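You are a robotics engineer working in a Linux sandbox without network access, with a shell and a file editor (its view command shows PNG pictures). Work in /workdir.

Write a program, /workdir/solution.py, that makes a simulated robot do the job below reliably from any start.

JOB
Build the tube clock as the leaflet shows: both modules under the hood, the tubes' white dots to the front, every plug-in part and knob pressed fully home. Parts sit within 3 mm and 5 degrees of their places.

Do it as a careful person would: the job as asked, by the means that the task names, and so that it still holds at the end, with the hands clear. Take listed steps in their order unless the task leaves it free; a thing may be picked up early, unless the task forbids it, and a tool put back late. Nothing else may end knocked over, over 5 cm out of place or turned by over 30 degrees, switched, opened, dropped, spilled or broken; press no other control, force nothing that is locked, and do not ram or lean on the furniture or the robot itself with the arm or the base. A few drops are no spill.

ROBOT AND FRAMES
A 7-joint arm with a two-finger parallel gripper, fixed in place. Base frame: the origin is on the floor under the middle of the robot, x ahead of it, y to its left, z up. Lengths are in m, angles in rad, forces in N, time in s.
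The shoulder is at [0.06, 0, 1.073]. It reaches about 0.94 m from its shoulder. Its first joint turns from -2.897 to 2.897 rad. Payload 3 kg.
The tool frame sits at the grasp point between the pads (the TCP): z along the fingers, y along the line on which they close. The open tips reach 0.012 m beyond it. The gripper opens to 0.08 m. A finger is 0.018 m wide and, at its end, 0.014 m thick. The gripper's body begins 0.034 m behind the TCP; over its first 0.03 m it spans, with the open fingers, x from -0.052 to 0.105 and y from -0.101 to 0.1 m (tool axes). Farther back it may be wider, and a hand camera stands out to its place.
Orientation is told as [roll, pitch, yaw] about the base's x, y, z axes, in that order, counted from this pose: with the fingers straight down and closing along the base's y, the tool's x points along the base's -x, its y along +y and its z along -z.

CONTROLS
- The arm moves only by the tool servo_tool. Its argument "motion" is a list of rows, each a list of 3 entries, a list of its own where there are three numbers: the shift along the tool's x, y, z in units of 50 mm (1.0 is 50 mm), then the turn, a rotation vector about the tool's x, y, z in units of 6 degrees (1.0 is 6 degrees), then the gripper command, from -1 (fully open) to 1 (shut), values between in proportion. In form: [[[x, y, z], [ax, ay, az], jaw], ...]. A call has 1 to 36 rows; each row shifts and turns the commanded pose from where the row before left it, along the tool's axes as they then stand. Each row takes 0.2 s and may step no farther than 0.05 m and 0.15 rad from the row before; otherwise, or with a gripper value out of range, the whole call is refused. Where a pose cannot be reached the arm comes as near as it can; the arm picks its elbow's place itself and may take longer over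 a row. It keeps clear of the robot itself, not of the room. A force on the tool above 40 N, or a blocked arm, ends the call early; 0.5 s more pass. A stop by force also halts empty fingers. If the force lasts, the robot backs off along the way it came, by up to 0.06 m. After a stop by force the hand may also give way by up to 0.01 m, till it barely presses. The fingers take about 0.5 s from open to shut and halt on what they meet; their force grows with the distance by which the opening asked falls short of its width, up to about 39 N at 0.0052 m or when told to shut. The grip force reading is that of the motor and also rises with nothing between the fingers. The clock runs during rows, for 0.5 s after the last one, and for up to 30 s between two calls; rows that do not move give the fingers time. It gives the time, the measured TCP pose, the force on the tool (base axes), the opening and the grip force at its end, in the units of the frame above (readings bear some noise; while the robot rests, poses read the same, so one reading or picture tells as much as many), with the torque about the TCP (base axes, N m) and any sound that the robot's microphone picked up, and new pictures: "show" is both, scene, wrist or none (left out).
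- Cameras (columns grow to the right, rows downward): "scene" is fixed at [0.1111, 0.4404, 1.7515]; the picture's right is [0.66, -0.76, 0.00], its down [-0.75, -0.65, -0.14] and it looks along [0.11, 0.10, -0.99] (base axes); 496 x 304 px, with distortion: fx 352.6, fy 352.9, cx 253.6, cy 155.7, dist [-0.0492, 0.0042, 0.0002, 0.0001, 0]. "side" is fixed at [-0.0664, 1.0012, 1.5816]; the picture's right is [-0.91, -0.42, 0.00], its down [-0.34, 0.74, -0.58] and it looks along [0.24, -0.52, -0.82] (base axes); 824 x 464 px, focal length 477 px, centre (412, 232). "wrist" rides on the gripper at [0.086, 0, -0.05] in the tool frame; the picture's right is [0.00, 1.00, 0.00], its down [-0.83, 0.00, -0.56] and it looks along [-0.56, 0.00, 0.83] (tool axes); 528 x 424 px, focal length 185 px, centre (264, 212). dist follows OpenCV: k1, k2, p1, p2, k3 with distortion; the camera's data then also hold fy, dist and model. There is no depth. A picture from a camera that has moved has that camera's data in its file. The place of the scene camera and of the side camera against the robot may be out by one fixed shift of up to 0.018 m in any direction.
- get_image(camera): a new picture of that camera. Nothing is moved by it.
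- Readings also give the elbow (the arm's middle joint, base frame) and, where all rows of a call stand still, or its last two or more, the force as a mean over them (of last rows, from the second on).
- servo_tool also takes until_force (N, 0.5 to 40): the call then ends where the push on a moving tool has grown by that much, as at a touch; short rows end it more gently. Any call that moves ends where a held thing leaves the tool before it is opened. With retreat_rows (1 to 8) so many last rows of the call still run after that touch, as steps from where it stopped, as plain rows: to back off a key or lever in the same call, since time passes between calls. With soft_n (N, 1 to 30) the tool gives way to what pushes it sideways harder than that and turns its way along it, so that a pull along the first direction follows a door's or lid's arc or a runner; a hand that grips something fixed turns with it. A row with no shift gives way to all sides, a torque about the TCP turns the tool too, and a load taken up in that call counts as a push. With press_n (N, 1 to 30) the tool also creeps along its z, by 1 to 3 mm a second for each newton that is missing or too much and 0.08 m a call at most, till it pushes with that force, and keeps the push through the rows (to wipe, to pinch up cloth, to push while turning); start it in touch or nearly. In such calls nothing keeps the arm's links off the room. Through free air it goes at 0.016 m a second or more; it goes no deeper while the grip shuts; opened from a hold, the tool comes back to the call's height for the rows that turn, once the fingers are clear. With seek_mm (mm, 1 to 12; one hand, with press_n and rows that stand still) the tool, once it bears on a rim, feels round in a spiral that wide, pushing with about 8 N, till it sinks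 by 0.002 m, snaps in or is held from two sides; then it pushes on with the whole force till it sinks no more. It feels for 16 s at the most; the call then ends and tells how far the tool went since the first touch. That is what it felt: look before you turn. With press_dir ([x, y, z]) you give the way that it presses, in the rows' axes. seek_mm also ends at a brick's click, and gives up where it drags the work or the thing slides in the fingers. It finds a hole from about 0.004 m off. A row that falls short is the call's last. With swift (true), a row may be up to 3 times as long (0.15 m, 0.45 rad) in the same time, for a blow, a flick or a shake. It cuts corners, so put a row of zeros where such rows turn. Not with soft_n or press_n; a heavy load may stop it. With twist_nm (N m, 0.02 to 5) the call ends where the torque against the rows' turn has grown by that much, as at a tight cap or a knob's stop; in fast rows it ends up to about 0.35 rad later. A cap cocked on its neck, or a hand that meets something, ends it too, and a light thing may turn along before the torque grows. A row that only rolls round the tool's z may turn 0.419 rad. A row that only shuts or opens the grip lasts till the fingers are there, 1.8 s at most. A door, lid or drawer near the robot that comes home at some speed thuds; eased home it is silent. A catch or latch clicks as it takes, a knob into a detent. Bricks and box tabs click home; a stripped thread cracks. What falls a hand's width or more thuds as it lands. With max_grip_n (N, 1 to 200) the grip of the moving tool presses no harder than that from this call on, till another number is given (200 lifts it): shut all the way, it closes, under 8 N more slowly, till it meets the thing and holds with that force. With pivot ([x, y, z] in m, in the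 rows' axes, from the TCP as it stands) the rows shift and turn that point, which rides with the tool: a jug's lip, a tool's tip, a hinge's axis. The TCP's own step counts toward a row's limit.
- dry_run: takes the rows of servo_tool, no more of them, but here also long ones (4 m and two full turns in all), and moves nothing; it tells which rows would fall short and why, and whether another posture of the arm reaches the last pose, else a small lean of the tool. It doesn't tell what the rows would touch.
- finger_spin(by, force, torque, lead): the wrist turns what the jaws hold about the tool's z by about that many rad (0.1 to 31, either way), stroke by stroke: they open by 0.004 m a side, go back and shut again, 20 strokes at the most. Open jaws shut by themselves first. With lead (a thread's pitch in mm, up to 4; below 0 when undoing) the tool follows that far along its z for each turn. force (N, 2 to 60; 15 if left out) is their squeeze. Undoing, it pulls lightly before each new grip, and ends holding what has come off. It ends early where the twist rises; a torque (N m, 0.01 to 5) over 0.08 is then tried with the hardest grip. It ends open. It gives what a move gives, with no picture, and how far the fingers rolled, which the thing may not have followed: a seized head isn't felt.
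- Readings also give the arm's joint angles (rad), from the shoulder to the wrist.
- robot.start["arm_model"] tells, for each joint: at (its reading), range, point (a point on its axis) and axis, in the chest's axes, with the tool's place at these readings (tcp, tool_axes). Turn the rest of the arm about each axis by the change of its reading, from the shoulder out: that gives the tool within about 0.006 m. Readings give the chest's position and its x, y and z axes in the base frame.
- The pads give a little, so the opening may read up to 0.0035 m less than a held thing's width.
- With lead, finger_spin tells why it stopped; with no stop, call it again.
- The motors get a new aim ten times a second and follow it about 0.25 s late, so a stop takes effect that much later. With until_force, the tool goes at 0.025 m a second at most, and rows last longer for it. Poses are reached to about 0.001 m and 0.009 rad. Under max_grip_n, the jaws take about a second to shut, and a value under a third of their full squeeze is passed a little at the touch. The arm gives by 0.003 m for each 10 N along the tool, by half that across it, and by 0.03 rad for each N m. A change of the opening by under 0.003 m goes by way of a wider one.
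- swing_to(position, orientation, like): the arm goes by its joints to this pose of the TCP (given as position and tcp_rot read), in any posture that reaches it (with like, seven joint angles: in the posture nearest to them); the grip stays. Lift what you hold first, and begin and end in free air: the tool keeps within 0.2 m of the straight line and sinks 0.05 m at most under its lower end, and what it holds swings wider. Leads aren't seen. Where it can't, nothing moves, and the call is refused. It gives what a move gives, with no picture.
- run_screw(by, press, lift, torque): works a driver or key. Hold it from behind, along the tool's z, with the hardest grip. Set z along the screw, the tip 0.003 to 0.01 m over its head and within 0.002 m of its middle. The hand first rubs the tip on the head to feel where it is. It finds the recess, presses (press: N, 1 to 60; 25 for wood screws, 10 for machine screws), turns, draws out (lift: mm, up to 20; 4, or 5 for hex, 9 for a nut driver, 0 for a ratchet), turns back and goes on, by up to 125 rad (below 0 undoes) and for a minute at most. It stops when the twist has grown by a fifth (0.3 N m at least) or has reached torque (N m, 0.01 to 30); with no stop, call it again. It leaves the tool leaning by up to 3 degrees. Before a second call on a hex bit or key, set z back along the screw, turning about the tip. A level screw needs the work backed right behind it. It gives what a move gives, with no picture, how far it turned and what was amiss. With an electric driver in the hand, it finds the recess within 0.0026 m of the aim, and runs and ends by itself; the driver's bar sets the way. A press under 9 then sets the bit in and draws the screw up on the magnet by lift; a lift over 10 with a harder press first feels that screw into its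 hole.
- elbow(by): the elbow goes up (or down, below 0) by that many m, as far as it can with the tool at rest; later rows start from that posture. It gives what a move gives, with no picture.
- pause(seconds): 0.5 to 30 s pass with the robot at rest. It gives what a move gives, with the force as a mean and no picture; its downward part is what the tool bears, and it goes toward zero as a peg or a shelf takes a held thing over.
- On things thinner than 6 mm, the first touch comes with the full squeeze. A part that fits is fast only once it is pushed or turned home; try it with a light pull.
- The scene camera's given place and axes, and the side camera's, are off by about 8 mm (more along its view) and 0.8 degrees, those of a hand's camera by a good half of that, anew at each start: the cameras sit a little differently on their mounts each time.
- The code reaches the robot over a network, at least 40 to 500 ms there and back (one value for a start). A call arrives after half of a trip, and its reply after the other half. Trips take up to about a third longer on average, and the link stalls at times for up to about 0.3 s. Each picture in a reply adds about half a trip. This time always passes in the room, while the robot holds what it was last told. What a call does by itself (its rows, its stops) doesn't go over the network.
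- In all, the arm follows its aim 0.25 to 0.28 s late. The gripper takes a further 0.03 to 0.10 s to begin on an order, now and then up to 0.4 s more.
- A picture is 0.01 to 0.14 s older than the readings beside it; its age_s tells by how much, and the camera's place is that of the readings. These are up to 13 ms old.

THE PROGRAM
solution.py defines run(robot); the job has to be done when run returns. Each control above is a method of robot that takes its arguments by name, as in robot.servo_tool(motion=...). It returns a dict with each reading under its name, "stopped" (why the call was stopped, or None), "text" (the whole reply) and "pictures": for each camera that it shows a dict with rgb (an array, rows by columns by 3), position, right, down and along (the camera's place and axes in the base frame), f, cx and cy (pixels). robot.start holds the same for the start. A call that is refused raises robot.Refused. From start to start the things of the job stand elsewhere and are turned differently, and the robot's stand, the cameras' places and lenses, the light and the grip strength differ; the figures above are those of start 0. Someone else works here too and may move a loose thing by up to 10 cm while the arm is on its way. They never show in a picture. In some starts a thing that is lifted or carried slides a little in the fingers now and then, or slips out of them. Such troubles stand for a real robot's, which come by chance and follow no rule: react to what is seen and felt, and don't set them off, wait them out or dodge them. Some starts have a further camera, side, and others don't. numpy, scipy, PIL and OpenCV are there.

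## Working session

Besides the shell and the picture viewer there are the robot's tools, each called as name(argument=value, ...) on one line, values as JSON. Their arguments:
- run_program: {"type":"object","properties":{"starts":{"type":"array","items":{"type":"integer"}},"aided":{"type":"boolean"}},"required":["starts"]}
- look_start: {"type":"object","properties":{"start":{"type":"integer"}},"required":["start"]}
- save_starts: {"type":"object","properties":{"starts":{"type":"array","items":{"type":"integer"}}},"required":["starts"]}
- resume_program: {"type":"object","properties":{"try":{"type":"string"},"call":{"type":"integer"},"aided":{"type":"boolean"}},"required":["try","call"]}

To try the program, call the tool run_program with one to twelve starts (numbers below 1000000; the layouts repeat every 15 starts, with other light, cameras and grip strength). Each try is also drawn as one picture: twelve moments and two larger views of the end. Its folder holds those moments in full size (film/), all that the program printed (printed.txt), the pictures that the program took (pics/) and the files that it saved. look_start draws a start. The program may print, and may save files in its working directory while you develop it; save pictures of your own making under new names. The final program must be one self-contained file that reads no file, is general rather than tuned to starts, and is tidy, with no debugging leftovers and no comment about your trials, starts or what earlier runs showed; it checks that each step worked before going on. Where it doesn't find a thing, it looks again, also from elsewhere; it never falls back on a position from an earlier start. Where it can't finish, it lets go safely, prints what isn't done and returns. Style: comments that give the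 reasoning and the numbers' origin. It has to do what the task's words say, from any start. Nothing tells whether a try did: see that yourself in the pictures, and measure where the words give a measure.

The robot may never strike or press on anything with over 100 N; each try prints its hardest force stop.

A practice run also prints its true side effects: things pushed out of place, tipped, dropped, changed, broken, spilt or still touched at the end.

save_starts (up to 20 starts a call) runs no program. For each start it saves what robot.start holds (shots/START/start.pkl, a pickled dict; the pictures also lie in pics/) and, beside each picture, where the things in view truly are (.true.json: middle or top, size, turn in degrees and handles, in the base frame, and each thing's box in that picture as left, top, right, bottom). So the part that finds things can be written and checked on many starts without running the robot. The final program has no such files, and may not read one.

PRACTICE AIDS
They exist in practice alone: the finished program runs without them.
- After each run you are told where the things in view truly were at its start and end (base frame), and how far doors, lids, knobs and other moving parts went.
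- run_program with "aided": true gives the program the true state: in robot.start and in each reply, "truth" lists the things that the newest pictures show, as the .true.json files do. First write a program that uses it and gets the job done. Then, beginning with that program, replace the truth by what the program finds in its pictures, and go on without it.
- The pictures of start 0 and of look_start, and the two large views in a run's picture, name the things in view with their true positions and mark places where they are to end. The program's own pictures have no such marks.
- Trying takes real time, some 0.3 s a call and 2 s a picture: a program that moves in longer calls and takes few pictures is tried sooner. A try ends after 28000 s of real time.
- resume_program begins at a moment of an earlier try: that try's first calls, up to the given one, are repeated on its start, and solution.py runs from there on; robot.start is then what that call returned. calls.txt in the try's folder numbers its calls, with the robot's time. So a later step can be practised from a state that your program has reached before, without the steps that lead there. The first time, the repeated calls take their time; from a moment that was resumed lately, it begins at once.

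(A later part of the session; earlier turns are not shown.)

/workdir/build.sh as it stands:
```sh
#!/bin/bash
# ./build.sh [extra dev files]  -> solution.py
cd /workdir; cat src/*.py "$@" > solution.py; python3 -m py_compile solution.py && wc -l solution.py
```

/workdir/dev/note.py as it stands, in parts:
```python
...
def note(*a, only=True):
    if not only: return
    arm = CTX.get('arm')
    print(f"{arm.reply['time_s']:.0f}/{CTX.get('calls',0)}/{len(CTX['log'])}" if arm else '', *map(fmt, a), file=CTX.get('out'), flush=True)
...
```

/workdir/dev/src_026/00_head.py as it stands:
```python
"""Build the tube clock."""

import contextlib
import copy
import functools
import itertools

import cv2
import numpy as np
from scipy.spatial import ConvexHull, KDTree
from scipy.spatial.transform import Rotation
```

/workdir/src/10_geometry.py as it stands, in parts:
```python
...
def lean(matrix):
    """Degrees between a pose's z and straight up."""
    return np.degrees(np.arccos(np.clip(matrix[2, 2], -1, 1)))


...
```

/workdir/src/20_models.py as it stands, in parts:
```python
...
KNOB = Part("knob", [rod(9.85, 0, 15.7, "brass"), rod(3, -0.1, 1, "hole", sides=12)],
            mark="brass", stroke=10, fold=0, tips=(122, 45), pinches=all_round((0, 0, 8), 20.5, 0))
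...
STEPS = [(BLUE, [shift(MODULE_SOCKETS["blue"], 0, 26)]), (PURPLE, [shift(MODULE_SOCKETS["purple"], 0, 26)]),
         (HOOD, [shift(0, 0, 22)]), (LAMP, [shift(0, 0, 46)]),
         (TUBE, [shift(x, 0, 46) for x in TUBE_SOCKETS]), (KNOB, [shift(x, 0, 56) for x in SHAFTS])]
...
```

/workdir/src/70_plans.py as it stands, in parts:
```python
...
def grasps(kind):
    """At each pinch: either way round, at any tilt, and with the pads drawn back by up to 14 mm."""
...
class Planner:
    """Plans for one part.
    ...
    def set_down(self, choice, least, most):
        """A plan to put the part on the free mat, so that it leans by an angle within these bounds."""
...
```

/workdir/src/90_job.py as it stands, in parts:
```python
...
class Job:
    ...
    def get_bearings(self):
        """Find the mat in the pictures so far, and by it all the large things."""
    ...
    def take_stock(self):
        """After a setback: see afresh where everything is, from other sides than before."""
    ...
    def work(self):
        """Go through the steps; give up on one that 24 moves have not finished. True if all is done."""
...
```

```bash
cd /workdir && cat src/70_plans.py
```

```text
# ---------------------------------------------------------------------------
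# Planning: how to hold a part so that it can be both picked up and put in its place
# ---------------------------------------------------------------------------

MARGIN = 1.5  # the least gap to things that the hand passes; their places are known to about 0.7 mm
SLACKS = (8, 4)  # how far each finger opens beyond the part: the more the better


class Grasp:
    """A way to hold a part. pose is the tool's in the part's frame; tilt counts from along its axis."""

    rough = False

    def __init__(self, kind, place, width, cost=0):
        self.kind, self.pose, self.width, self.tilt = kind, place, width, lean(place @ DOWN)
        self.cost = cost + self.tilt / 8

    def contact(self):
        """The part's points that the pads press on, or else the point between them."""
        x, y, z = apply(inverse(self.pose), self.kind.grain).T
        # The pads are 18 mm wide, about 24 mm long, and each gives by over 1.2 mm.
        pressed = (np.abs(x) < 9) & (np.abs(z) < 12) & (np.abs(y) > self.width / 2 - 1.2)
        both = (y[pressed] > 0).any() and (y[pressed] < 0).any()
        return self.kind.grain[pressed] if both else self.pose[None, :3, 3]

    def depth(self):
        """How far the part would have to slide along the fingers to leave them."""
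        return 12 - apply(inverse(self.pose), self.contact)[:, 2].min()

    def wobble(self):
        """How easily a push on its peg swings the part: that lever over the length that the pads hold."""
        length = np.linalg.norm(np.ptp(self.contact @ self.pose[:3, [0, 2]], axis=0))
        return max(self.contact[:, 2].mean(), 20) / max(length, 0.1)

    def is_sound(self):
        """Whether the pads have a hold, and nothing else of the shut hand would touch the part even 1 mm deeper."""
        shut = hand(self.pose @ shift(0, 0, 1), self.width + 1.5)
        return self.wobble < 4.5 and self.depth > 3.5 and alone(self.kind).gap(shut) > 0.4


class RoughGrasp(Grasp):
    """A pinch across corners. The part turns between the pads, so this only does to get it out of a tight spot."""

    rough, is_sound, wobble = True, True, 0


@functools.cache
def alone(kind):
    return Obstacles([Thing(kind, np.eye(4))])


@functools.cache
def grasps(kind):
    """At each pinch: either way round, at any tilt, and with the pads drawn back by up to 14 mm."""
    found = []
    for (middle, closing, width, cost), side in itertools.product(kind.pinches, (1, -1)):
        y, z = side * np.array(closing), ALONG_X if closing[2] else -UP
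        for tilt, back in itertools.product(range(-165, 181, 15), range(0, 15, 2)):
            place = pose(np.c_[np.cross(y, z), y, z], middle) @ turn("y", tilt) @ shift(0, 0, -back)
            found.append(Grasp(kind, place, width, cost + back / 4))
    return found


def rough_grasps(thing, count=5000):
    """Random pinches from above, anywhere on a part, with the fingertips 2 to 12 mm over what it lies on."""
    points, found = apply(thing.pose, thing.kind.grain), []
    tools = np.array([tool_at(place, RANDOM.uniform(0, 360), RANDOM.uniform(-20, 48))
                      for place in RANDOM.choice(points, count) + RANDOM.normal(0, 4, (count, 3))])
    tools[:, 2, 3] += points[:, 2].min() + RANDOM.triangular(2, 2, 12, count) - lowest(tools, 20)
    for tool in tools:
        local = apply(inverse(tool), points)
        between = local[(np.abs(local[:, 0]) < 10.5) & (local[:, 2] < 12.5)]
        if len(between):
            y = between[:, 1]
            touch = (between[y < y.min() + 0.7].mean(axis=0) + between[y > y.max() - 0.7].mean(axis=0)) / 2
            # Where both pads first touch with the same edge, they squeeze the part out.
            if abs(touch[0]) < 7 and -12 < touch[2] < 10.5 and np.ptp(y) < 74:
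                # The narrowest pinch is the one most square to the part, and one near its middle lets it sag least.
                cost = np.ptp(y) + np.linalg.norm(apply(tool, touch) - thing.middle)
                found.append(RoughGrasp(thing.kind, inverse(thing.pose) @ tool @ shift(0, touch[1], 0), np.ptp(y), cost))
    return found


class Visit:
    """The hand's way down to a tool pose and up again: open on one way, with the part on the other."""

    def __init__(self, tool, opening, over, joints, movers, blockers, cost):
        self.tool, self.opening, self.over, self.joints = tool, opening, over, joints
        self.movers, self.blockers, self.cost = movers, blockers, cost
        self.height = over[2, 3] - tool[2, 3]


def short_of(tool):
    """Where the open hand begins its last, straight way along the fingers."""
    return tool @ shift(0, 0, -20)


def lowest(tools, gap):
    """The height of the hand's lowest corner, for one tool pose or many."""
    corners = np.vstack([apply(piece.pose, piece.kind.body.points) for piece in hand(np.eye(4), gap)])
    return (tools[..., 2, :3] @ corners.T).min(axis=-1) + tools[..., 2, 3]


class Plan:
    """A part's way: to a seat on the base, into a holder or onto the free mat."""

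    def __init__(self, thing, grasp, fetch, goal, bring, cost):
        self.thing, self.grasp, self.fetch, self.goal, self.bring = thing, grasp, fetch, goal, bring
        visits = [visit for visit in (fetch, bring) if visit]
        self.blockers = [(other, visit) for visit in visits for other in visit.blockers]
        self.cost = cost + grasp.cost + grasp.wobble + max(0, 8 - grasp.depth) + sum(visit.cost for visit in visits)


class Planner:
    """Plans for one part.

    Things that are named as movable may be in its way, at a cost. It is not put where it
    would be in the way of a visit that is waiting.
    """

    def __init__(self, pilot, thing, movable=(), waiting=None):
        self.pilot, self.bench, self.thing = pilot, pilot.bench, thing
        self.reserved = Obstacles(waiting.movers if waiting else [])
        others = self.bench.without(thing, *movable)
        self.obstacles, self.airspace = Obstacles(others), Obstacles(others + [self.bench.headroom])
        self.standing = Obstacles([other for other in self.bench.without(thing) if not other.kind.broad])
        self.loose = Obstacles([other for other in others if other in self.bench.loose])
        self.movable = {other: Obstacles([other]) for other in movable if other is not thing}
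        self.floor = self.bench.mat.pose[2, 3]

    def visit(self, place, grasp, neighbours, load_margin):
        """The hand's way to the part at this pose, or None if it is blocked or out of reach."""
        kind, tool = self.thing.kind, place @ grasp.pose
        for slack in SLACKS:
            opening = min(grasp.width + 2 * slack, 80)
            if self.obstacles.gap(hand(tool, opening)) > MARGIN:
                break
        else:
            return None
        load = [Thing(kind, raised(place, height)) for height in (4, 15, 30, 50)]
        if neighbours.gap(load) < load_margin:
            return None
        for height in range(50, 200, 15):
            over = raised(tool, height)
            if self.airspace.gap(hand(over, opening) + [Thing(kind, raised(place, height))]) > 18:
                break
        else:
            return None
        way = [blend(over, short_of(tool), share) for share in (0.4, 0.7, 1)] + [tool]
        passing_by = [piece for step in way for piece in hand(step, opening)]
        itself = [Thing(piece.kind, inverse(place) @ piece.pose) for piece in passing_by]
        # However a part has come to sit in the hand, the fingers can leave it.
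        if self.obstacles.gap(passing_by) < MARGIN or (not self.pilot.held and alone(kind).gap(itself) < 0.4):
            return None
        kinematics = self.pilot.kinematics
        joints = kinematics.posture(over)
        down = None if joints is None else kinematics.follow(joints, way)
        if down is None or self.obstacles.gap([kinematics.forearm(down[-1])]) < 5:
            return None
        blockers = [other for other, near in self.movable.items()
                    if near.gap(passing_by) < MARGIN or near.gap(load) < load_margin]
        # Room about the fingers is worth a little, not to repeat what has failed more, and to leave
        # other parts alone most: above all the lamp, which topples easily, and the large hood.
        cost = (max(0, 8 - self.standing.gap(hand(tool, opening))) / 2 + 2 * self.pilot.tries_at(tool)
                + sum(30 if other.kind in (LAMP, HOOD) else 15 for other in blockers))
        return Visit(tool, opening, over, joints, passing_by + load, blockers, cost)

    def holds(self, choice, wanted):
        """The wanted grasps by which the part can be picked up, the best first, each with its visit."""
        if self.pilot.held:
            if wanted(self.pilot.grasp):
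                yield self.pilot.grasp, None
            return
        place = self.thing.pose
        tools = place @ np.array([grasp.pose for grasp in choice]).reshape(-1, 4, 4)
        slant = np.degrees(np.arccos(np.clip(-tools[:, 2, 2], -1, 1)))
        order = np.argsort([grasp.cost for grasp in choice] + slant / 20, kind="stable")
        # The table is 10 mm under the mat's top.
        for i in order[((slant < 80) & (lowest(tools, 20) > self.floor - 10))[order]]:
            grasp = choice[i]
            # A pick that has come to nothing three times is not tried again.
            if wanted(grasp) and grasp.is_sound and self.pilot.tries_at(tools[i]) < 3:
                visit = self.visit(place, grasp, self.loose, -MARGIN)
                if visit:
                    yield grasp, visit

    def best(self, choice, wanted, goals, neighbours, load_margin, tries):
        """The best of the first few plans; goals(grasp) gives poses for the part, each with a cost."""
        found, visits = [], {}
        for grasp, fetch in itertools.islice(self.holds(choice, wanted), tries):
            for goal, cost in goals(grasp):
                # A round part gives the same pose of the tool in many ways.
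                key = (np.round((goal @ grasp.pose)[:3] * [20, 20, 20, 1]) + 0.0).tobytes(), grasp.width
                if key not in visits:
                    visits[key] = self.visit(goal, grasp, neighbours, load_margin)
                if visits[key]:
                    found.append(Plan(self.thing, grasp, fetch, goal, visits[key], cost))
                    break
            if len(found) >= (60 if self.movable else 20):
                break
        return min(found, key=lambda plan: plan.cost, default=None)

    def plug_into(self, places):
        """A plan to one of these places."""
        kind = self.thing.kind
        turns = range(0, 360, kind.fold or 15)

        def firm(grasp):
            """The arm presses well only within about 30 degrees of the fingers' line."""
            return grasp.tilt < 33 and grasp.wobble < 2.6

        def goals(grasp):
            options = [(place @ turn("z", angle), rank) for rank, place in enumerate(places) for angle in turns]
            # A lamp's peg is all but hidden, so the wrist must be free to feel for its turn at the socket.
            weight = 10 if kind is LAMP else 1
            return sorted(((goal, 3 * rank + weight * self.wrist_strain(goal @ grasp.pose)) for goal, rank in options),
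                          key=lambda option: option[1])

        return self.best(grasps(kind), firm, goals, self.loose, 3, 400) if self.thing.oriented else None

    def wrist_strain(self, tool):
        """0 with the last joint in the middle of its range, 2 near its ends."""
        return abs(self.pilot.kinematics.wrist_turn(tool)) / 90

    def spots(self):
        """Free places in the mat's frame, the best first: far from other things and within easy reach."""
        grid = np.mgrid[-320:321:40, -110:111:37, 8:9].reshape(3, -1).T
        points = apply(self.bench.mat.pose, grid)
        tall = self.standing.points[self.standing.points[:, 2] > self.floor + 35]
        room, headroom = (KDTree(cloud[:, :2]).query(points[:, :2])[0] for cloud in (self.standing.points, tall))
        reach = np.linalg.norm((points - self.pilot.kinematics.points[0])[:, :2], axis=1)
        # The fingers want 60 mm about them, the palm and the camera 115 mm; the arm is at ease at 470 to 650 mm.
        cost = (np.maximum(60 - room, 0) / 5 + np.maximum(115 - headroom, 0) / 8
                + np.maximum(np.abs(reach - 560) - 90, 0) / 15)
        cost += 5 * (np.linalg.norm((points - self.thing.middle)[:, :2], axis=1) < 50)  # its present place was no good
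        return [(grid[i], cost[i]) for i in np.argsort(cost) if room[i] > 35]

    def set_down(self, choice, least, most):
        """A plan to put the part on the free mat, so that it leans by an angle within these bounds."""
        kind, mat = self.thing.kind, self.bench.mat.pose
        tilted = np.array([tool_at((0, 0, 0), 0, tilt) for tilt in range(-30, 76, 5)])

        @functools.cache
        def stances(grasp):
            """Poses over the origin, each with a cost, at which the part touches the mat and the hand does not."""
            places = np.concatenate([[np.eye(4)], tilted @ inverse(grasp.pose)])
            leans = np.degrees(np.arccos(np.clip(places[:, 2, 2], -1, 1)))
            found = []
            for place in places[(leans >= least) & (leans <= most) & ((places @ grasp.pose)[:, 2, 2] < -0.1)]:
                place = moved(place, -apply(place, kind.body.middle))
                place = raised(place, -apply(place, kind.hull.points)[:, 2].min())
                # A squat part that is to tip over anyway may be let go a few mm over the mat.
                hover = max(MARGIN + 0.5 - lowest(place @ grasp.pose, grasp.width + 2 * SLACKS[0]), 0)
                if hover <= (6 if kind.tips and most > 1 else 0):
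                    found.append((raised(place, hover), lean(place) / 5 + hover))
            return sorted(found, key=lambda stance: stance[1])[:2]

        def goals(grasp):
            for (place, awkward), (point, cost) in itertools.product(stances(grasp), self.spots):
                options = [shift(*point[:2], 0) @ turn("z", yaw) @ place for yaw in range(0, 360, 30)]
                # All of it comes to rest on the mat, and the hood keeps its front to the front.
                options = [mat @ option for option in options if (kind is not HOOD or option[0, 0] > 0.8)
                           and (np.abs(apply(option, kind.hull.points)[:, :2]) < (350, 145)).all()]
                # With the wrist a quarter turn from its middle, a lying part can next be taken either way round.
                strain = int(lean(place) > 80)
                for goal in sorted(options, key=lambda option: abs(self.wrist_strain(option @ grasp.pose) - strain)):
                    if self.reserved.gap([Thing(kind, goal)]) > 4:
                        yield goal, cost + awkward

        return self.best(choice, stances, goals, self.standing, 8, 60)

    def put_right(self):
        """A plan that leaves the part easier to take, or at least elsewhere."""
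        thing, kind = self.thing, self.thing.kind
        # A module tips over on its peg; its holder keeps it upright.
        holder = self.bench.mat.pose @ HOLDER_OF[kind] if kind in HOLDER_OF else None
        plan = self.plug_into([holder]) if holder is not None and apart(holder, thing.pose)[0] > 3 else None
        if plan and (plan.fetch or self.pilot.tries_at(plan.bring.tool) < 2):
            return plan, True
        # A squat part is turned upright by stages; a slender one may only stand or lie.
        stages = [(0, tip) for tip in sorted(kind.tips) if tip < lean(thing.pose)]
        for leans in [(0, 0.1), *stages, (85, 100) if kind in (TUBE, LAMP) else (0, 180)]:
            plan = self.set_down(grasps(kind), *leans)
            if plan:
                return plan, False
        return self.set_down(rough_grasps(thing), lean(thing.pose) - 5, lean(thing.pose) + 5), False
```

```bash
cd /workdir && cat src/80_hands.py; cat dev/inject.py; cat dev/note.py
```

```text
# ---------------------------------------------------------------------------
# Handling
# ---------------------------------------------------------------------------


class Hands:
    """Carries out plans, and checks each step by sight and feel."""

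    def __init__(self, eyes):
        self.eyes, self.pilot, self.arm, self.bench = eyes, eyes.pilot, eyes.arm, eyes.bench

    def descend(self, *path):
        """Go down at a creep; anything that is in the way stops the hand at 6 N."""
        if not self.arm.move(path, step=10, until_force=6):
            self.check_hold()
            raise Setback(f"the hand met something: {self.arm.reply['stopped']}")

    def check_hold(self):
        """The fingers close on nothing when a part has slipped out."""
        pilot = self.pilot
        if pilot.held and self.arm.gap < 2:
            self.bench.forget(pilot.held)
            name, pilot.held = pilot.held.kind.name, None
            raise Setback(f"the {name} is not in the hand")

    def pick(self, plan):
        arm, pilot, thing, visit = self.arm, self.pilot, plan.thing, plan.fetch
        arm.grip(visit.opening)
        pilot.travel(visit)
        view, seen = self.eyes.snap(), thing.pose
        thing.doubted = True
        if not self.eyes.confirm(thing, view) or self.eyes.missing([view]):
            raise Setback("something has been moved")
        # In the hand the hood will hide the base, so this is the last look at that.
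        if thing.kind is HOOD and not self.eyes.confirm(self.bench.base, view):
            raise Setback("the base has been moved")
        # The close look from several sides is better than this one picture, unless the part has been nudged.
        if apart(seen, thing.pose)[0] < 1:
            thing.pose = seen
        tool = thing.pose @ plan.grasp.pose
        self.descend(short_of(tool), tool)
        arm.settle(tool)
        grasp = inverse(thing.pose) @ arm.pose
        arm.grip(0)
        note("gripped", arm.gap, plan.grasp.width, arm.force, untwist(inverse(tool) @ arm.pose))
        # The pads give by up to 3.5 mm.
        if not (arm.gap > 2 if plan.grasp.rough else -4.5 < arm.gap - plan.grasp.width < 2):
            arm.grip(visit.opening)
            raise Setback(f"the fingers missed the {thing.kind.name}")
        # Shutting has drawn the part to the middle between the pads.
        grasp = grasp @ shift(0, (inverse(grasp) @ plan.grasp.pose)[1, 3], 0)
        pilot.held, pilot.grasp = thing, Grasp(thing.kind, grasp, plan.grasp.width)
        # Slowly at first, till the peg has left its holder.
        lifted = arm.move([raised(arm.aim, 14)], step=3) and arm.move([raised(tool, visit.height)])
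        self.check_hold()
        if not lifted:
            raise Setback(f"the {thing.kind.name} does not come up: {arm.reply['stopped']}")

    def look_at_load(self, blind=False):
        """See how the part sits in the hand, and give the picture. A plan stands a small slip only."""
        view, name = self.eyes.snap(), self.pilot.held.kind.name
        note("carried", self.pilot.held, self.arm.gap)
        self.check_hold()
        slip = self.eyes.check_grasp(view)
        note("      -> ", self.pilot.held, self.pilot.grasp.wobble)
        if slip and (slip[0] > 4 or slip[1] > 6):
            raise Slip(f"the {name} has slid by {slip[0]:.0f} mm and swung by {slip[1]:.0f} degrees")
        if not (slip or blind):
            raise Setback(f"the {name} does not show in the hand as it should")
        return view

    def carry(self, plan):
        """Bring the part over its goal."""
        if plan.fetch:
            self.pick(plan)
        self.pilot.travel(plan.bring)

    def let_go(self, plan):
        arm, pilot = self.arm, self.pilot
        arm.unload()
        pilot.held.pose, pilot.held = arm.pose @ inverse(pilot.grasp.pose), None
        arm.grip(plan.bring.opening)
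        arm.move([short_of(arm.aim), raised(arm.aim, plan.bring.height)], step=10)

    def touch(self, tool):
        """Go down towards a pose till the part bears on something."""
        self.arm.move([tool], step=3, until_force=3)
        self.check_hold()

    def look_again(self, thing):
        """See how a part that has been let go has come to rest."""
        self.bench.forget(thing)
        if thing.kind is HOOD:
            self.eyes.find_large_things(self.eyes.sweep())
        elif not self.eyes.inspect(apply(thing.pose, (0, 0, 12)), [thing.kind]):
            raise Setback(f"the {thing.kind.name} is not where it was put")

    def set_down(self, plan):
        """Put a part on a free spot of the mat. That works by touch even if its pose in the hand is unknown."""
        self.carry(plan)
        if not plan.grasp.rough:
            self.look_at_load(blind=True)
        tool = plan.goal @ self.pilot.grasp.pose
        if self.arm.move([raised(tool, 8)], step=10, until_force=3):
            self.arm.settle(raised(tool, 8))
            # The hand itself stays off the mat.
            self.touch(raised(tool, -min(lowest(tool, self.arm.gap) - self.bench.mat.pose[2, 3], 25)))
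        self.check_hold()
        note("set down", untwist(inverse(tool) @ self.arm.pose), self.arm.force)
        self.let_go(plan)
        self.look_again(plan.thing)

    def abandon(self):
        """With no way to a free spot, lower the part where it is till it bears on something, and let go."""
        arm, pilot = self.arm, self.pilot
        arm.move([raised(arm.aim, self.bench.mat.pose[2, 3] - arm.aim[2, 3])], step=5, until_force=3)
        pilot.held.pose, pilot.held = arm.pose @ inverse(pilot.grasp.pose), None
        arm.grip(min(pilot.grasp.width + 12, 80))

    def offset(self, goal):
        """How far the held part is to the side of a goal, and how high over it."""
        off = (self.arm.pose @ inverse(self.pilot.grasp.pose) - goal)[:3, 3]
        return np.linalg.norm(off[:2]), off[2]

    def enter(self, goal):
        """Work a part into the mouth of its socket with a light push, which cannot jam it. True if it is in."""
        arm, kind = self.arm, self.pilot.held.kind

        def sinks(**options):
            """A part that rests on the rim or in the chamfer has gone in by less than 2.8 mm."""
            arm.press(10, **options)
            self.check_hold()
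            aside, height = self.offset(goal)
            note("   pressed", aside, height, arm.force, arm.reply["torque"], arm.heard.split())
            return "snap" in arm.heard or (aside < 5 and height < kind.stroke - 2.8)

        for count, angle in enumerate(WIGGLES[kind]):
            if count:
                depth = goal[2, 3] + kind.stroke - (arm.aim @ inverse(self.pilot.grasp.pose))[2, 3]
                arm.move([raised(arm.aim, depth + 5)], step=5)
                self.look_at_load()
            mouth = raised(goal @ turn("z", angle) @ self.pilot.grasp.pose, kind.stroke + 3)
            if count:
                arm.move([mouth], step=5)
            else:
                self.descend(mouth)
            arm.settle(mouth)
            self.touch(raised(mouth, -kind.stroke - 5))
            note("  touch", angle, *self.offset(goal))
            # A lamp is more likely turned wrongly than off the hole, so it first goes through all its turns.
            if sinks(soft_n=2) or ((kind is not LAMP or count >= 12) and sinks(seek_mm=4)):
                return True
        return False

    def swivel(self, degrees):
        """The aim turned about the held part's axis."""
        return swivelled(self.arm.aim, (self.arm.pose @ inverse(self.pilot.grasp.pose))[:3, 3], degrees)

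    def snap_home(self, goal):
        """Press a part home; that takes 10 to 14 N. A peg that binds is turned a little each way. True at a snap."""
        arm = self.arm
        for force, angle in ((18, 0), (20, 3), (20, -6), (26, 3)):
            arm.press(force, [self.swivel(angle)], soft_n=2)
            aside, height = self.offset(goal)
            note("   home", force, aside, height, arm.force, arm.reply["torque"], arm.heard.split())
            if "snap" in arm.heard or aside > 5 or height < -3:
                break
        return "snap" in arm.heard

    def centre_lamp(self):
        """The lamp's peg has 6 degrees of play each way: feel for both ends and leave it in the middle."""
        arm, ends = self.arm, []
        arm.unload()
        for way in (1, -1):
            # The socket resists with 0.05 N m at 12 degrees; the pads hold about twice that.
            arm.move([self.swivel(32 * way)], spin=0.9, twist_nm=0.05)
            ends.append(arm.pose)
        note("  play", apart(*ends)[1])
        # Friction in the socket leaves the lamp a degree behind the pads.
        arm.move([self.swivel(min(apart(*ends)[1] / 2, 14.5) + 1)], spin=2)
        arm.press(15, soft_n=2)

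    def plug(self, plan, seat=None):
        """Put a part into a seat on the base and press it home, or without a seat into its holder."""
        arm, bench, thing, kind = self.arm, self.bench, plan.thing, plan.thing.kind
        base, goal = bench.base.pose, plan.goal
        self.carry(plan)
        view = self.look_at_load(blind=seat is None)
        if seat is not None and kind is not HOOD and not self.eyes.confirm(bench.base, view):
            raise Setback("the base has been moved")
        if seat is not None:
            goal = bench.base.pose @ inverse(base) @ goal
        arm.heard = ""
        if not self.enter(goal):
            raise Setback(f"the {kind.name} does not go in")
        snapped = seat is not None and kind is not HOOD and self.snap_home(goal)
        if snapped and kind is LAMP:
            self.centre_lamp()
        if not snapped:
            arm.unload()
            self.look_at_load()
        # A part that may have snapped unheard is not pulled at: it is let go and looked at.
        self.let_go(plan)
        thing.doubted = False
        if snapped:
            bench.fit(thing, seat)
        if not self.sits(thing, goal) or (seat is not None and not snapped and kind is not HOOD):
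            if snapped:
                raise Setback(f"the {kind.name} does not show in its place")
            self.look_again(thing)
        elif seat is not None:
            bench.fit(thing, seat)

    def sits(self, thing, goal):
        """Whether a picture shows a part that has just been let go at its goal, and level."""
        thing.pose = goal
        share = self.eyes.nudge(thing, [self.eyes.snap()], [1.5, 1.5, 0.3, 0.3, 1, 1])
        off = np.abs(apply(thing.pose, thing.kind.hull.points) - apply(goal, thing.kind.hull.points)).max()
        note("sits", share, off, thing)
        return share > 0.3 and off < 3


# Turns (degrees) at which a part is offered to its socket. Each step is under twice the peg's play.
WIGGLES = {BLUE: (0, 5, -5), PURPLE: (0, 5, -5), HOOD: (0, 0.5, -0.5), TUBE: (0, 4, -4, 8, -8), KNOB: (0, 0),
           LAMP: (0, 15, -15, 30, -30, 45, -45, 60, 75, 90, -60, -75, *range(-82, 90, 15))}

# ---- development only: let parts fall, to practise the recovery ----
_carry = Hands.carry
DROPS = {}
def carry(self, plan):
    arm = self.arm
    rng = CTX.setdefault('rng', np.random.default_rng(int(abs(arm.robot.start['pictures']['scene']['position'][0])*1e6)))
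    kind = plan.thing.kind
    if plan.fetch and DROPS.get(kind, 0) < (2 if kind in (TUBE, KNOB) else 1) and (plan.goal[2, 3] - self.bench.mat.pose[2, 3] > 20):
        DROPS[kind] = DROPS.get(kind, 0) + 1
        self.pick(plan)
        share = rng.choice([0, rng.random(), rng.random()])
        if share:
            tool = blend(arm.aim, plan.bring.over, share); tool[2, 3] = max(arm.aim[2, 3], plan.bring.over[2, 3])
            joints = self.pilot.kinematics.posture(tool)
            if joints is not None: self.pilot.reach(tool, joints)
        note('INJECT drop', kind.name, share)
        arm.grip(plan.grasp.width + 6); arm.grip(0)
        self.check_hold()
        self.pilot.travel(plan.bring)
    else:
        _carry(self, plan)
Hands.carry = carry

# ---- development only ----
import pickle, time, atexit
CTX = {'log': [], 'truth': {}}
def fmt(x):
    M = CTX.get('bench').mat.pose if CTX.get('bench') else np.eye(4)
    if isinstance(x, Thing):
        P = inverse(M) @ x.pose; s = f"<{x.kind.name.split()[0]} {fmt(P[:3,3])} t{lean(P):.1f} y{heading(P[:3,0]):.1f}"
        T = [t for t in CTX['truth'].values() if x.kind.name.split()[0].replace('knob','brass') in t['name'] and t['name'] != 'clock']
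        if T:
            t = min(T, key=lambda t: np.linalg.norm(np.array(t['centre'])*1000-x.middle))
            R = CTX['arm'].pose[:3,:3] if CTX.get('pilot') and CTX['pilot'].held is x else M[:3,:3]
            s += f" err{fmt((x.middle-np.array(t['centre'])*1000)@R)} t{t['tilt']} y{t['yaw']+45:.0f}"
        return s+'>'
    if isinstance(x, Plan):
        g = x.grasp; v = lambda w: 'held' if w is None else f"(y{(heading((inverse(M)@w.tool)[:3,1])+360)%360-180:.0f} t{lean(w.tool@DOWN):.0f} o{w.opening:.0f} c{w.cost:.1f})"
        return f"[cost {x.cost:.1f} tcp{fmt(g.pose[:3,3])} tilt {g.tilt:.0f} {v(x.fetch)} -> {fmt((inverse(M)@x.goal)[:3,3])} t{lean(x.goal):.0f} {v(x.bring)}]"
    if isinstance(x, (np.ndarray, list)) and len(x) and not isinstance(x[0], str):
        d = 2 if np.abs(x).max() < .5 else 1
        return '('+' '.join(f"{round(float(a),d)+0:g}" for a in np.ravel(x))+')'
    if isinstance(x, (float, np.floating)): return f"{x:.2f}"
    return str(x)[:60]
def note(*a, only=True):
    if not only: return
    arm = CTX.get('arm')
    print(f"{arm.reply['time_s']:.0f}/{CTX.get('calls',0)}/{len(CTX['log'])}" if arm else '', *map(fmt, a), file=CTX.get('out'), flush=True)
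_read, _snap, _einit = Arm.read, Eyes.snap, Eyes.__init__
def read(self, reply):
    _read(self, reply); CTX['calls'] = CTX.get('calls', -1)+1; CTX['arm'] = self
    if reply.get('pictures') and reply.get('truth'): CTX['truth'] = {i: t for i, t in enumerate(reply['truth'])}
    if reply.get('heard') and 'snap' not in reply['heard']: note('HEARD', reply['heard'])
    if reply['stopped'] and 'as much as was asked' not in reply['stopped']: note('    STOP', reply['stopped'][:60], reply['stopped'][60:120])
def snap(self):
    v = _snap(self); a = self.arm; b = self.bench
    CTX['log'].append(dict(T=a.pose, gap=a.gap, pic=a.reply['pictures']['wrist'], truth=a.reply.get('truth'), q=a.joints, mount=self.mount, mat=b.mat.pose, t=a.reply['time_s'],
        leaflet=b.leaflet.pose, base=b.base.pose, things=[(t.kind.name, t.pose, t in b.fitted, t is self.pilot.held) for t in list(b.fitted)+b.loose]))
    return v
def einit(self, *a):
    _einit(self, *a); CTX['bench'] = self.bench; CTX['mount'] = self.mount; CTX['pilot'] = self.pilot; CTX['mat'] = self.bench.mat.pose
Arm.read, Eyes.snap, Eyes.__init__ = read, snap, einit
_nudge = Eyes.nudge
def nudge(self, *a, **k):
    CTX['share'] = _nudge(self, *a, **k); return CTX['share']
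Eyes.nudge = nudge
_sinit = Setback.__init__
def sinit(self, *a):
    Exception.__init__(self, *a); arm=CTX.get('arm')
    note('SETBACK', *a, *((apply(inverse(CTX['bench'].mat.pose), arm.pose[:3,3]), arm.force, arm.gap) if arm and CTX.get('bench') else ()))
Setback.__init__ = sinit
_run = run
def run(robot):
    t = time.process_time(); CTX['out'] = open('notes.txt', 'w')
    try: _run(robot)
    finally:
        pickle.dump(dict(log=CTX['log'], mat=CTX.get('mat'), mount=CTX.get('mount')), open('log.pkl', 'wb')); note('END cpu', time.process_time()-t)
```

```bash
cd /workdir && cat src/00_head.py src/20_models.py src/50_bench.py
```

```text
"""Build the tube clock as its leaflet shows: the modules, the hood, the colon lamp, the tubes, the knobs.

The program keeps a model of the bench: each piece of the kit is a few convex solids with a pose.
Poses are found by comparing pictures from the hand's camera with what the model would look like,
roughly by colours and then closely by edges. The same solids tell which grasps are free.

For each part the planner seeks one grasp that suits both the pick and the socket. If there is none,
the part is first stood up or set elsewhere, or a neighbour is moved out of the way. The part is
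looked at before the pick, in the hand and after its release, and is pressed till it snaps home.
Anything unexpected raises a Setback; the robot then looks over the bench again and goes on from
what it finds.

Lengths are in mm, angles in degrees (those of the joints in rad) and forces in N.
"""

import contextlib
import copy
import functools
import itertools

import cv2
import numpy as np
from scipy.spatial import ConvexHull, KDTree
from scipy.spatial.transform import Rotation

# ---------------------------------------------------------------------------
# The kit: sizes and colours of its pieces. x is to the right, y to the back.
# A plug-in part counts from the middle of its peg's end.
# ---------------------------------------------------------------------------

# Colours (sRGB) of faces that look up, and of those that look sideways.
PAINTS = {
    "room": ((140, 140, 138), (140, 140, 138)),
    "mat": ((99, 125, 144), (82, 72, 53)),
    "table": ((83, 99, 94), (83, 99, 94)),
    "wood": ((103, 85, 75), (46, 39, 34)),
    "circuit": ((50, 90, 64), (26, 45, 30)),
    "black": ((36, 37, 39), (22, 24, 25)),
    "hole": ((36, 40, 38), (36, 40, 38)),
    "steel": ((186, 189, 191), (70, 78, 74)),
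    "cream": ((233, 229, 210), (122, 122, 113)),
    "paper": ((190, 188, 180), (160, 160, 158)),
    "blue": ((45, 80, 165), (14, 40, 85)),
    "purple": ((105, 58, 160), (46, 28, 78)),
    "yellow": ((230, 202, 84), (119, 101, 37)),
    "white": ((240, 243, 241), (156, 161, 160)),
    "brass": ((215, 170, 60), (56, 53, 22)),
    "brown": ((54, 48, 47), (33, 28, 28)),
    "anode": ((58, 58, 55), (49, 49, 45)),
    "mica": ((165, 163, 150), (165, 163, 150)),
    "orange": ((215, 110, 65), (140, 62, 40)),
}
PAINT_NUMBER = {name: number for number, name in enumerate(PAINTS)}
PAINT_TOP, PAINT_SIDE = np.array(list(PAINTS.values()), np.float32).transpose(1, 0, 2)

# 200 directions spread evenly over the sphere, a golden angle apart.
SIDES = np.array([(np.sqrt(1 - z * z) * np.cos(2.39996 * i), np.sqrt(1 - z * z) * np.sin(2.39996 * i), z)
                  for i, z in enumerate(np.linspace(-0.995, 0.995, 200))])


class Kind:
    """What a piece looks like; unseen adds solids, such as glass, that only take up room.

    A broad piece has points on its edges only; the corners of what moves are tested against its faces.
    """

    def __init__(self, name, looks, unseen=(), broad=False):
        self.name, self.broad = name, broad
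        self.looks, self.body = Shape(*looks), Shape(*looks, *unseen)
        self.paints = np.array([PAINT_NUMBER.get(solid.paint, -1) for solid in looks])

    def dots(self):
        """Points on the body's edges and faces, to test for collisions."""
        return self.body.seams(4) if self.broad else np.vstack([self.body.surface(4)[0], self.body.seams(3)])

    @functools.lru_cache
    def skin(self, count):
        """About so many points on what is seen: places, normals, paint numbers, and areas from all SIDES.

        From a side where the piece hides a point behind another of its solids, the point's area is 0.
        """
        area = sum(solid.area for solid in self.looks.solids)
        surface = self.looks.surface(np.sqrt(area / count))
        points, normals, solids, areas = (column[self.paints[surface[2]] >= 0] for column in surface)
        shown = []
        for eye in self.body.middle + SIDES * 8 * self.body.radius:
            depth, first, _ = self.looks.cast(eye, unit(points - eye))
            shown.append((first == solids) | (depth > np.linalg.norm(points - eye, axis=1) - 0.5))
        # The lamp's two small dots are all that tells which way it points, so they count threefold.
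        weights = np.where(self.paints[solids] == PAINT_NUMBER["orange"], 3, 1)
        return points, normals, self.paints[solids], areas * shown * weights


class Part(Kind):
    """A piece that is picked up.

    mark is its most telling paint. pinches lists where the pads may hold it:
    middle, direction of closing, width, and a cost for the less good ones. It slides by stroke
    into its place. fold is the turn after which it looks and fits the same: 0 for any turn.
    tips are the leans under which, let go on the mat, it falls from its head onto its side and from
    its side towards upright: those that bring its middle over the edge it rests on, less 6 degrees.
    """

    def __init__(self, name, looks, mark, pinches, stroke, fold=360, tips=(), unseen=()):
        super().__init__(name, looks, unseen)
        self.mark, self.pinches, self.stroke = PAINT_NUMBER[mark], pinches, stroke
        self.fold, self.tips = fold, tips
        self.hull = Solid(self.body.points[ConvexHull(self.body.points).vertices], None)
        self.grain = self.body.surface(1.5)[0]


class Thing:
    def __init__(self, kind, place):
        self.kind, self.pose = kind, place
        self.oriented = True  # false for a tube whose dot has not been seen
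        self.doubted = False  # true while it is being handled, and its place has to be seen again

    @property
    def middle(self):
        return apply(self.pose, self.kind.body.middle)


def block(at, size, heights, paint):
    return box(*((a - s / 2, a + s / 2) for a, s in zip(at, size)), heights, paint)


def peg(back, front, depth, length):
    """Pegs that fit only one way round are wider at the back."""
    return Solid([(side * width / 2, y, z) for width, y in ((back, depth / 2), (front, -depth / 2))
                  for side in (-1, 1) for z in (0, length)], "black")


def all_round(middle, width, cost):
    """Pinches across a round body, every 15 degrees."""
    return [(middle, (np.cos(a), np.sin(a), 0), width, cost) for a in np.radians(np.arange(0, 180, 15))]


ALONG_X, ALONG_Y, ALONG_Z = np.eye(3)
TUBE_SOCKETS, MODULE_SOCKETS, SHAFTS = (-72, 72, -34, 34), {"blue": -112, "purple": 112}, (-144, 144)
MODULE_HOLDERS = {"blue": (225, -85), "purple": (-225, -85)}

TABLE = Kind("table", [box(1100, (-168, 550), (-30, -10), "table")], [box(1600, (-300, 800), (-60, -10))], broad=True)
MAT = Kind("mat", [box(720, 300, (-10, 0), "mat")], broad=True)
# No loose part stands higher than a tube in its holder; the hand crosses the table above that.
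HEADROOM = Kind("headroom", [box(1200, (-280, 300), (-10, 70))], broad=True)
HOLDERS = Kind("holders", [block((x, 70), (19.6, 11.6), (0, 10), "black") for x in (-300, -230, 230, 300)]
               + [block(at, (21, 11.6), (0, 10), "black") for at in MODULE_HOLDERS.values()]
               + [block((-230, -6), (10, 8), (0, 10), "black")])
LEAFLET = Kind("leaflet", [box(420, 193, (0, 3), "paper"),
                           Solid([(x, y + t, z) for x in (-210, 210) for t in (0, 4)
                                  for y, z in ((-96.5, 3), (52, 264))], "paper")], broad=True)
BASE = Kind("base", [box(344, 90, (2, 22), "wood"), box(306, 46, (22, 24.2), "circuit"),
                     box(10, 8, (24, 54.5), "black")]
            + [block((x, 0), (19, 11), (24, 54.5), "black") for x in TUBE_SOCKETS]
            + [block((x, 0), (21, 11), (24, 33), paint) for paint, x in MODULE_SOCKETS.items()]
            + [block((x, 13.5), (18, 7), (24, 27), "black") for x in (-53, 53)]
            + [block((x, 0), (12, 12), (24, 31), "steel") for x in SHAFTS]
            + [rod(3, 31, 66, "steel", (x, 0), 12) for x in SHAFTS])

HOOD = Part("hood",
            [box(320, 58, (0, 32), "cream"), box(11, 9.5, (31, 32.1), "hole")]
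            + [block((x, 0), (19.6, 11.6), (31, 32.1), "hole") for x in TUBE_SOCKETS]
            + [rod(3.7, 31, 32.1, "hole", (x, 0), 12) for x in SHAFTS],
            mark="cream", stroke=14,
            pinches=[((x, 0, 24), ALONG_Y, 58, abs(x) / 10) for x in (0, -20, 20, -45, 45)])
BOARD_PINCHES = ([((0, y, z), ALONG_X, 26, cost) for y, z, cost in ((4, 15, 1), (-2, 15, 3), (10, 15, 3), (-8, 12, 8))]
                 + [((0, 0, 10), ALONG_Y, 36, 10), ((0, 0, 3), ALONG_Y, 5.8, 2), ((0, 2, 3), ALONG_X, 15.2, 6)])
# Both modules have a peg with a collar under their board, and a stripe along its front.
MODULE_TRIM = [peg(15.2, 11.2, 5.8, 7), box(17.2, 7.2, (7, 9.1), "black"),
               box(24.6, (-17.2, -13.1), (10, 10.7), "white")]
BLUE = Part("blue module",
            [*MODULE_TRIM, box(26, 36, (9.1, 10.6), "blue"),
             box(24.5, (-6.7, 17.3), (10.6, 20.2), "blue"), box(11.7, (-6.8, 17.4), (10.6, 20.3), "yellow")],
            mark="blue", stroke=7, tips=(107, 66),
            pinches=[((0, 5.3, 16.5), ALONG_Y, 24.2, 0)] + BOARD_PINCHES)
PURPLE = Part("purple module",
              [*MODULE_TRIM, box(26, 36, (9.1, 10.6), "purple"),
               lathe([(12.5, 10.6), (12.5, 18.1), (10.4, 19.5)], "purple", (0, 4)),
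               rod(10.1, 19.2, 19.8, "white", (0, 4))],
              mark="purple", stroke=7, tips=(107, 66),
              pinches=all_round((0, 4, 16.5), 25.4, 0) + BOARD_PINCHES)
TUBE = Part("number tube",
            [peg(13.6, 9.2, 5.4, 8.2), lathe([(11.7, 8.2), (11.7, 17), (9.5, 19)], "brown"),
             box(4.6, (-12, -11), (10.6, 15.6), "white"), rod(7.7, 24.6, 55.4, "anode"), rod(8.2, 55.4, 56, "mica")],
            unseen=[lathe([(10, 19), (10, 59), (7.5, 65), (2, 68)])], mark="anode", stroke=8,
            pinches=all_round((0, 0, 41), 20, 0) + all_round((0, 0, 50), 20, 1) + all_round((0, 0, 34), 20, 2)
            + [((0, 0, 34), ALONG_Z, 68, 15)])
LAMP = Part("colon lamp",
            [peg(5.6, 5.6, 3.8, 8), lathe([(7.4, 8), (7.4, 16.9), (6.1, 18.7)], "brown"),
             ball(3, 33.5, "orange"), ball(3, 46.5, "orange")],
            unseen=[lathe([(6.5, 19), (6.5, 53), (4.5, 57), (1, 58)])], mark="brown", stroke=8, fold=180,
            pinches=all_round((0, 0, 33), 13, 0) + all_round((0, 0, 41), 13, 1.5) + all_round((0, 0, 48), 13, 4)
            + [((0, 0, 29), ALONG_Z, 58, 15)])
KNOB = Part("knob", [rod(9.85, 0, 15.7, "brass"), rod(3, -0.1, 1, "hole", sides=12)],
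            mark="brass", stroke=10, fold=0, tips=(122, 45), pinches=all_round((0, 0, 8), 20.5, 0))
# The core of a tube's dot, which blur does not reach, on the foot that can hide it.
DOT = Kind("white dot", [box(2.6, (-12, -11.6), (11.8, 14.4), "white"), rod(11.7, 8.2, 17)])
COVERED = Kind("base with hood", [*BASE.looks.solids, box(320, 58, (22, 54), "cream")])
KIT = {HOOD: 1, BLUE: 1, PURPLE: 1, KNOB: 2, TUBE: 4, LAMP: 1}  # the most telling colours first

# The leaflet's steps in order: each kind of part with its places on the base.
STEPS = [(BLUE, [shift(MODULE_SOCKETS["blue"], 0, 26)]), (PURPLE, [shift(MODULE_SOCKETS["purple"], 0, 26)]),
         (HOOD, [shift(0, 0, 22)]), (LAMP, [shift(0, 0, 46)]),
         (TUBE, [shift(x, 0, 46) for x in TUBE_SOCKETS]), (KNOB, [shift(x, 0, 56) for x in SHAFTS])]
HOLDER_OF = {BLUE: shift(*MODULE_HOLDERS["blue"], 2.5), PURPLE: shift(*MODULE_HOLDERS["purple"], 2.5)}

# The hand in the tool's frame. The palm, the block on its one side, and the camera with its strut on the
# other are 2 mm larger than they measure; the wrist is a drum about all of its turns.
FINGER = Kind("finger", [Solid([(x, y, z) for z, half, thick in ((12, 9, 15), (-36, 10.5, 27))
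                                for x in (-half, half) for y in (0, thick)], None)])
PALM = Kind("palm", [Solid([(x, y, z) for z, a, b in ((-32, 21, 93), (-42, 25, 103), (-70, 34, 105), (-160, 34, 105))
                            for x in (-a, a) for y in (-b, b)], None)],
            unseen=[box((-54, -20), 36, (-100, -43.5)), rod(62, -270, -100, sides=12),
                    Solid([(x, y, z) for x, z in ((96, -47), (112, -70), (90, -87), (30, -115), (30, -85))
                           for y in (-14, 14)], None)])
# The forearm counts from the wrist; z is the fifth joint's axis, y the sixth's, along which its housing bulges.
FOREARM = Kind("forearm", [Solid([(r * np.cos(a), y, z + r * np.sin(a)) for a in np.radians(range(0, 360, 45))
                                  for r, y in ((45, -135), (66, -70), (66, 70), (45, 135)) for z in (0, -330)], None)])


def hand(tool, gap):
    return [Thing(PALM, tool)] + [Thing(FINGER, tool @ turn("z", side) @ shift(0, gap / 2, 0)) for side in (0, 180)]

# ---------------------------------------------------------------------------
# The bench: where everything is believed to be
# ---------------------------------------------------------------------------

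# The mat with a border of table about it, as it shows from afar.
MAT_ON_TABLE = Kind("mat on table", [box(720, 300, (-1, 0), "mat"), box(820, 400, (-2, -1), "table")])


class Blueness(Evidence):
    """Evidence for the mat while the light's colour is not known yet."""

    def favour(self, paint):
        blue = self.seen[..., 2] - self.seen[..., 1]
        # The mat's paint is about 15 % bluer than the greens and greys that fill most of a picture.
        like = np.exp(-((blue - np.percentile(blue, 35) - 0.15) / 0.07) ** 4)
        # The border has half the mat's area, so an even tint scores nothing.
        return like if paint == PAINT_NUMBER["mat"] else -2 * like


def find_mat(views, shoulder):
    """The mat's pose with its front towards the robot, and how well it fits."""
    evidences = [Blueness(view, []) for view in views]
    scorer, found = Scorer(MAT_ON_TABLE, evidences, 600), []
    for evidence in evidences * 2:
        # Guesses lie on the rays of mat-like pixels, at the heights of a work table.
        pixels = np.argwhere(evidence.favour(PAINT_NUMBER["mat"]) > 0.9)[:, ::-1]
        if len(pixels):
            count, eye = 1000, evidence.view.eye
            rays = evidence.view.rays(RANDOM.choice(pixels, count))
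            places = eye + rays * ((RANDOM.uniform(600, 900, count) - eye[2]) / np.minimum(rays[:, 2], -0.1))[:, None]
            places[:, :2] += RANDOM.normal(0, 100, (count, 2))
            guesses = poses_at(yaws(RANDOM.uniform(0, 360, count)), places=places)
            found.append(scorer.climb(guesses, [50, 50, 30, 0, 0, 10], keep=20, budget=160))
    if not found:
        return None, 0
    best = found[scorer.rate(np.array(found))[0].argmax()]
    if best[:3, 1] @ (best[:3, 3] - shoulder) < 0:
        best = best @ turn("z", 180)
    return best, scorer.quality(best)


class Bench:
    """All things with their poses. Those that are fitted to the base ride with it."""

    def __init__(self, mat):
        self.table, self.mat = Thing(TABLE, mat), Thing(MAT, mat)
        self.holders, self.headroom = Thing(HOLDERS, mat), Thing(HEADROOM, mat)
        # Until it is seen, the leaflet is taken to stand as near as it could: at the mat's back edge.
        self.leaflet, self.base = Thing(LEAFLET, mat @ shift(0, 245, -10)), Thing(BASE, mat)
        self.loose, self.fitted = [], {}

    @property
    def things(self):
        return [self.table, self.mat, self.holders, self.leaflet, self.base, *self.fitted, *self.loose]

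    def without(self, *things):
        return [thing for thing in self.things if thing not in things]

    def put_mat(self, place):
        self.table.pose = self.mat.pose = self.holders.pose = self.headroom.pose = place

    def put_base(self, place):
        self.base.pose = place
        for thing, seat in self.fitted.items():
            thing.pose = place @ seat

    def forget(self, thing):
        self.fitted.pop(thing, None)
        self.loose = [other for other in self.loose if other is not thing]

    def fit(self, thing, seat):
        self.forget(thing)
        self.fitted[thing], thing.pose = seat, self.base.pose @ seat

    def open_steps(self):
        """The leaflet's steps that are not done yet: a kind of part with its empty seats."""
        steps = [(kind, [seat for seat in seats if not any(seat is other for other in self.fitted.values())])
                 for kind, seats in STEPS]
        return [(kind, seats) for kind, seats in steps if seats]

    def add(self, thing):
        """Enter a part that has been found. One that is home counts as fitted: unsnapped, it would be 3 mm high."""
        self.forget(thing)
        self.loose.append(thing)
        for seat in dict(self.open_steps()).get(thing.kind, ()):
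            off = inverse(self.base.pose @ seat) @ thing.pose
            ends = apply(off, thing.kind.hull.points) - thing.kind.hull.points
            if np.linalg.norm(off[:2, 3]) < 2.5 and abs(off[2, 3]) < 1.5 and np.abs(ends[:, 2]).max() < 2.2:
                self.fit(thing, seat)

    def lift_out(self, kind, poses):
        """Raise poses that reach into the table or the mat or, for a small part, into the base or the hood."""
        # Half length, half width and top of each, 1 or 2 mm less than they are; pegs reach 8 mm into the hood.
        floors = [(self.mat, np.inf, np.inf, -11), (self.mat, 358, 148, -1)]
        if kind is not HOOD:
            floors += [(self.base, 170, 43, 20)] + [(thing, 158, 27, 22) for thing in self.things if thing.kind is HOOD]
        corners = np.c_[kind.hull.points, np.ones(len(kind.hull.points))].T
        for thing, length, width, top in floors:
            x, y, z = (inverse(thing.pose) @ poses)[:, :3].swapaxes(0, 1) @ corners
            poses[:, 2, 3] += np.maximum((top - z) * ((np.abs(x) < length) & (np.abs(y) < width)), 0).max(axis=1)
        return poses

    def lacking(self, kind):
        return KIT[kind] - sum(thing.kind is kind for thing in self.things)


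class Obstacles:
    """Tells how near moving things come to some that stand still."""

    ROOMY = 20.0

    def __init__(self, things):
        self.broad = [thing for thing in things if thing.kind.broad]
        clouds = [apply(thing.pose, thing.kind.dots) for thing in things if thing.kind not in (TABLE, HEADROOM)]
        points = np.vstack(clouds + [np.zeros((1, 3))])
        self.points = points[np.argsort(points[:, 2])]

    def gap(self, movers):
        """The least distance, up to ROOMY; below 0 where they overlap."""
        least = self.ROOMY
        for mover in movers:
            corners = apply(mover.pose, mover.kind.body.points)
            for thing in self.broad:
                least = min(least, thing.kind.body.distance(apply(inverse(thing.pose), corners)).min())
            for solid in mover.kind.body.solids:
                corners = apply(mover.pose, solid.points)
                low, high = corners.min(axis=0) - least, corners.max(axis=0) + least
                near = self.points[slice(*np.searchsorted(self.points[:, 2], [low[2], high[2]]))]
                x, y = near[:, 0], near[:, 1]
                near = near[(x > low[0]) & (x < high[0]) & (y > low[1]) & (y < high[1])]
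                if len(near):
                    least = min(least, solid.distance(apply(inverse(mover.pose), near)).min())
                if least < 0:
                    return least
        return least


class Pilot:
    """Takes the hand, and what it holds, across the bench without touching anything."""

    def __init__(self, arm, bench):
        self.arm, self.bench, self.kinematics = arm, bench, arm.kinematics
        self.held = self.grasp = None  # the part in the hand, and how it sits there
        self.tried = []  # the tool poses that the hand has been sent to since a part was last fitted

    def tries_at(self, tool):
        """How often the hand has been sent to within 15 mm and 20 degrees of a pose."""
        near = [other for other in self.tried if np.linalg.norm((other - tool)[:3, 3]) < 15]
        return sum(apart(tool, other)[1] < 20 for other in near)

    def movers(self, tool):
        load = [Thing(self.held.kind, tool @ inverse(self.grasp.pose))] if self.held else []
        return hand(tool, self.arm.gap) + load

    def airspace(self):
        """What the hand keeps clear of on its way: all things, and wherever a part could be unseen."""
        return Obstacles(self.bench.without(self.held) + [self.bench.headroom])

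    def gap_at(self, joints, obstacles):
        return obstacles.gap(self.movers(self.kinematics.forward(joints)[0]) + [self.kinematics.forearm(joints)])

    def swing_is_free(self, first, last, obstacles):
        """Whether a swing keeps 15 mm off everything, or as far as its ends do."""
        # A step of 0.03 rad moves the hand by 25 mm at the most.
        count = int(np.abs(last - first).max() / 0.03) + 2
        needed = min(15, self.gap_at(first, obstacles) - 2, self.gap_at(last, obstacles) - 2)
        return all(self.gap_at(joints, obstacles) > needed for joints in np.linspace(first, last, count)[1:-1])

    def above(self, tool, joints, level):
        """The pose straight over this one, at a level over the mat or as near to it as the arm gets."""
        top = self.bench.mat.pose[2, 3] + level
        while tool[2, 3] < top - 10:
            higher = raised(tool, min(40, top - tool[2, 3]))
            found = self.kinematics.solve(joints, higher)
            if found is None:
                break
            tool, joints = higher, found
        return tool, joints

    def rise(self):
        """Go straight up out of the things."""
        arm, obstacles = self.arm, self.airspace()
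        height = next((h for h in range(0, 200, 10) if obstacles.gap(self.movers(raised(arm.pose, h))) > 13), 200)
        if height:
            arm.move([raised(arm.aim, height)], step=8)

    def swing(self, first, tool, last):
        """A swing that bows far from the straight line is refused, so a wide one goes in pieces."""
        pieces = int(np.abs(last - first)[:6].max() / 1.0) + 1
        stops = [(self.kinematics.forward(joints)[0], joints) for joints in np.linspace(first, last, pieces + 1)[1:-1]]
        return all(self.arm.swing(*stop) for stop in stops + [(tool, last)])

    def reach(self, goal, joints):
        """Swing to a pose, directly if the way is free, else by way of higher poses. False if there is no way."""
        arm, obstacles = self.arm, self.airspace()
        for level in (0, 150, 190, 240, 300, 370):
            route = [(arm.aim, arm.joints), self.above(arm.aim, arm.joints, level),
                     self.above(goal, joints, level), (goal, joints)]
            legs = [(first, *last) for (_, first), last in zip(route, route[1:]) if last[1] is not first]
            if (all(self.swing_is_free(first, last, obstacles) for first, _, last in legs)
                    and all(self.swing(*leg) for leg in legs)):
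                return True
        return False

    def travel(self, visit):
        """Go to where a visit begins."""
        self.tried.append(visit.tool)
        if not self.reach(visit.over, visit.joints):
            raise Setback("there is no free way for the hand")
```

```bash
cd /workdir && cat > dev/ex9.py <<'EOF'

# ---- development only: knobs put on their side / head, then only the knobs are fitted ----
def _run(robot):
    del STEPS[:5]
    job = Job(robot); job.get_bearings(); b, pilot = job.bench, job.pilot
    knobs = lambda: [t for t in b.loose if t.kind is KNOB]
    first, second = knobs()
    def tip(thing, *leans):
        plan = Planner(pilot, thing).set_down(grasps(KNOB), *leans)
        note('TEST tip', thing, leans, plan)
        try:
            if plan: job.hands.set_down(plan)
        except Setback:
            job.take_stock()
    tip(first, 85, 95)
    tip(max(knobs(), key=lambda t: lean(t.pose)), 150, 180)
    tip(min(knobs(), key=lambda t: lean(t.pose)), 85, 95)
    note('TEST begins', *knobs())
    print(job.work())
EOF
./build.sh dev/note.py dev/ex9.py
```

```text
2260 solution.py
```

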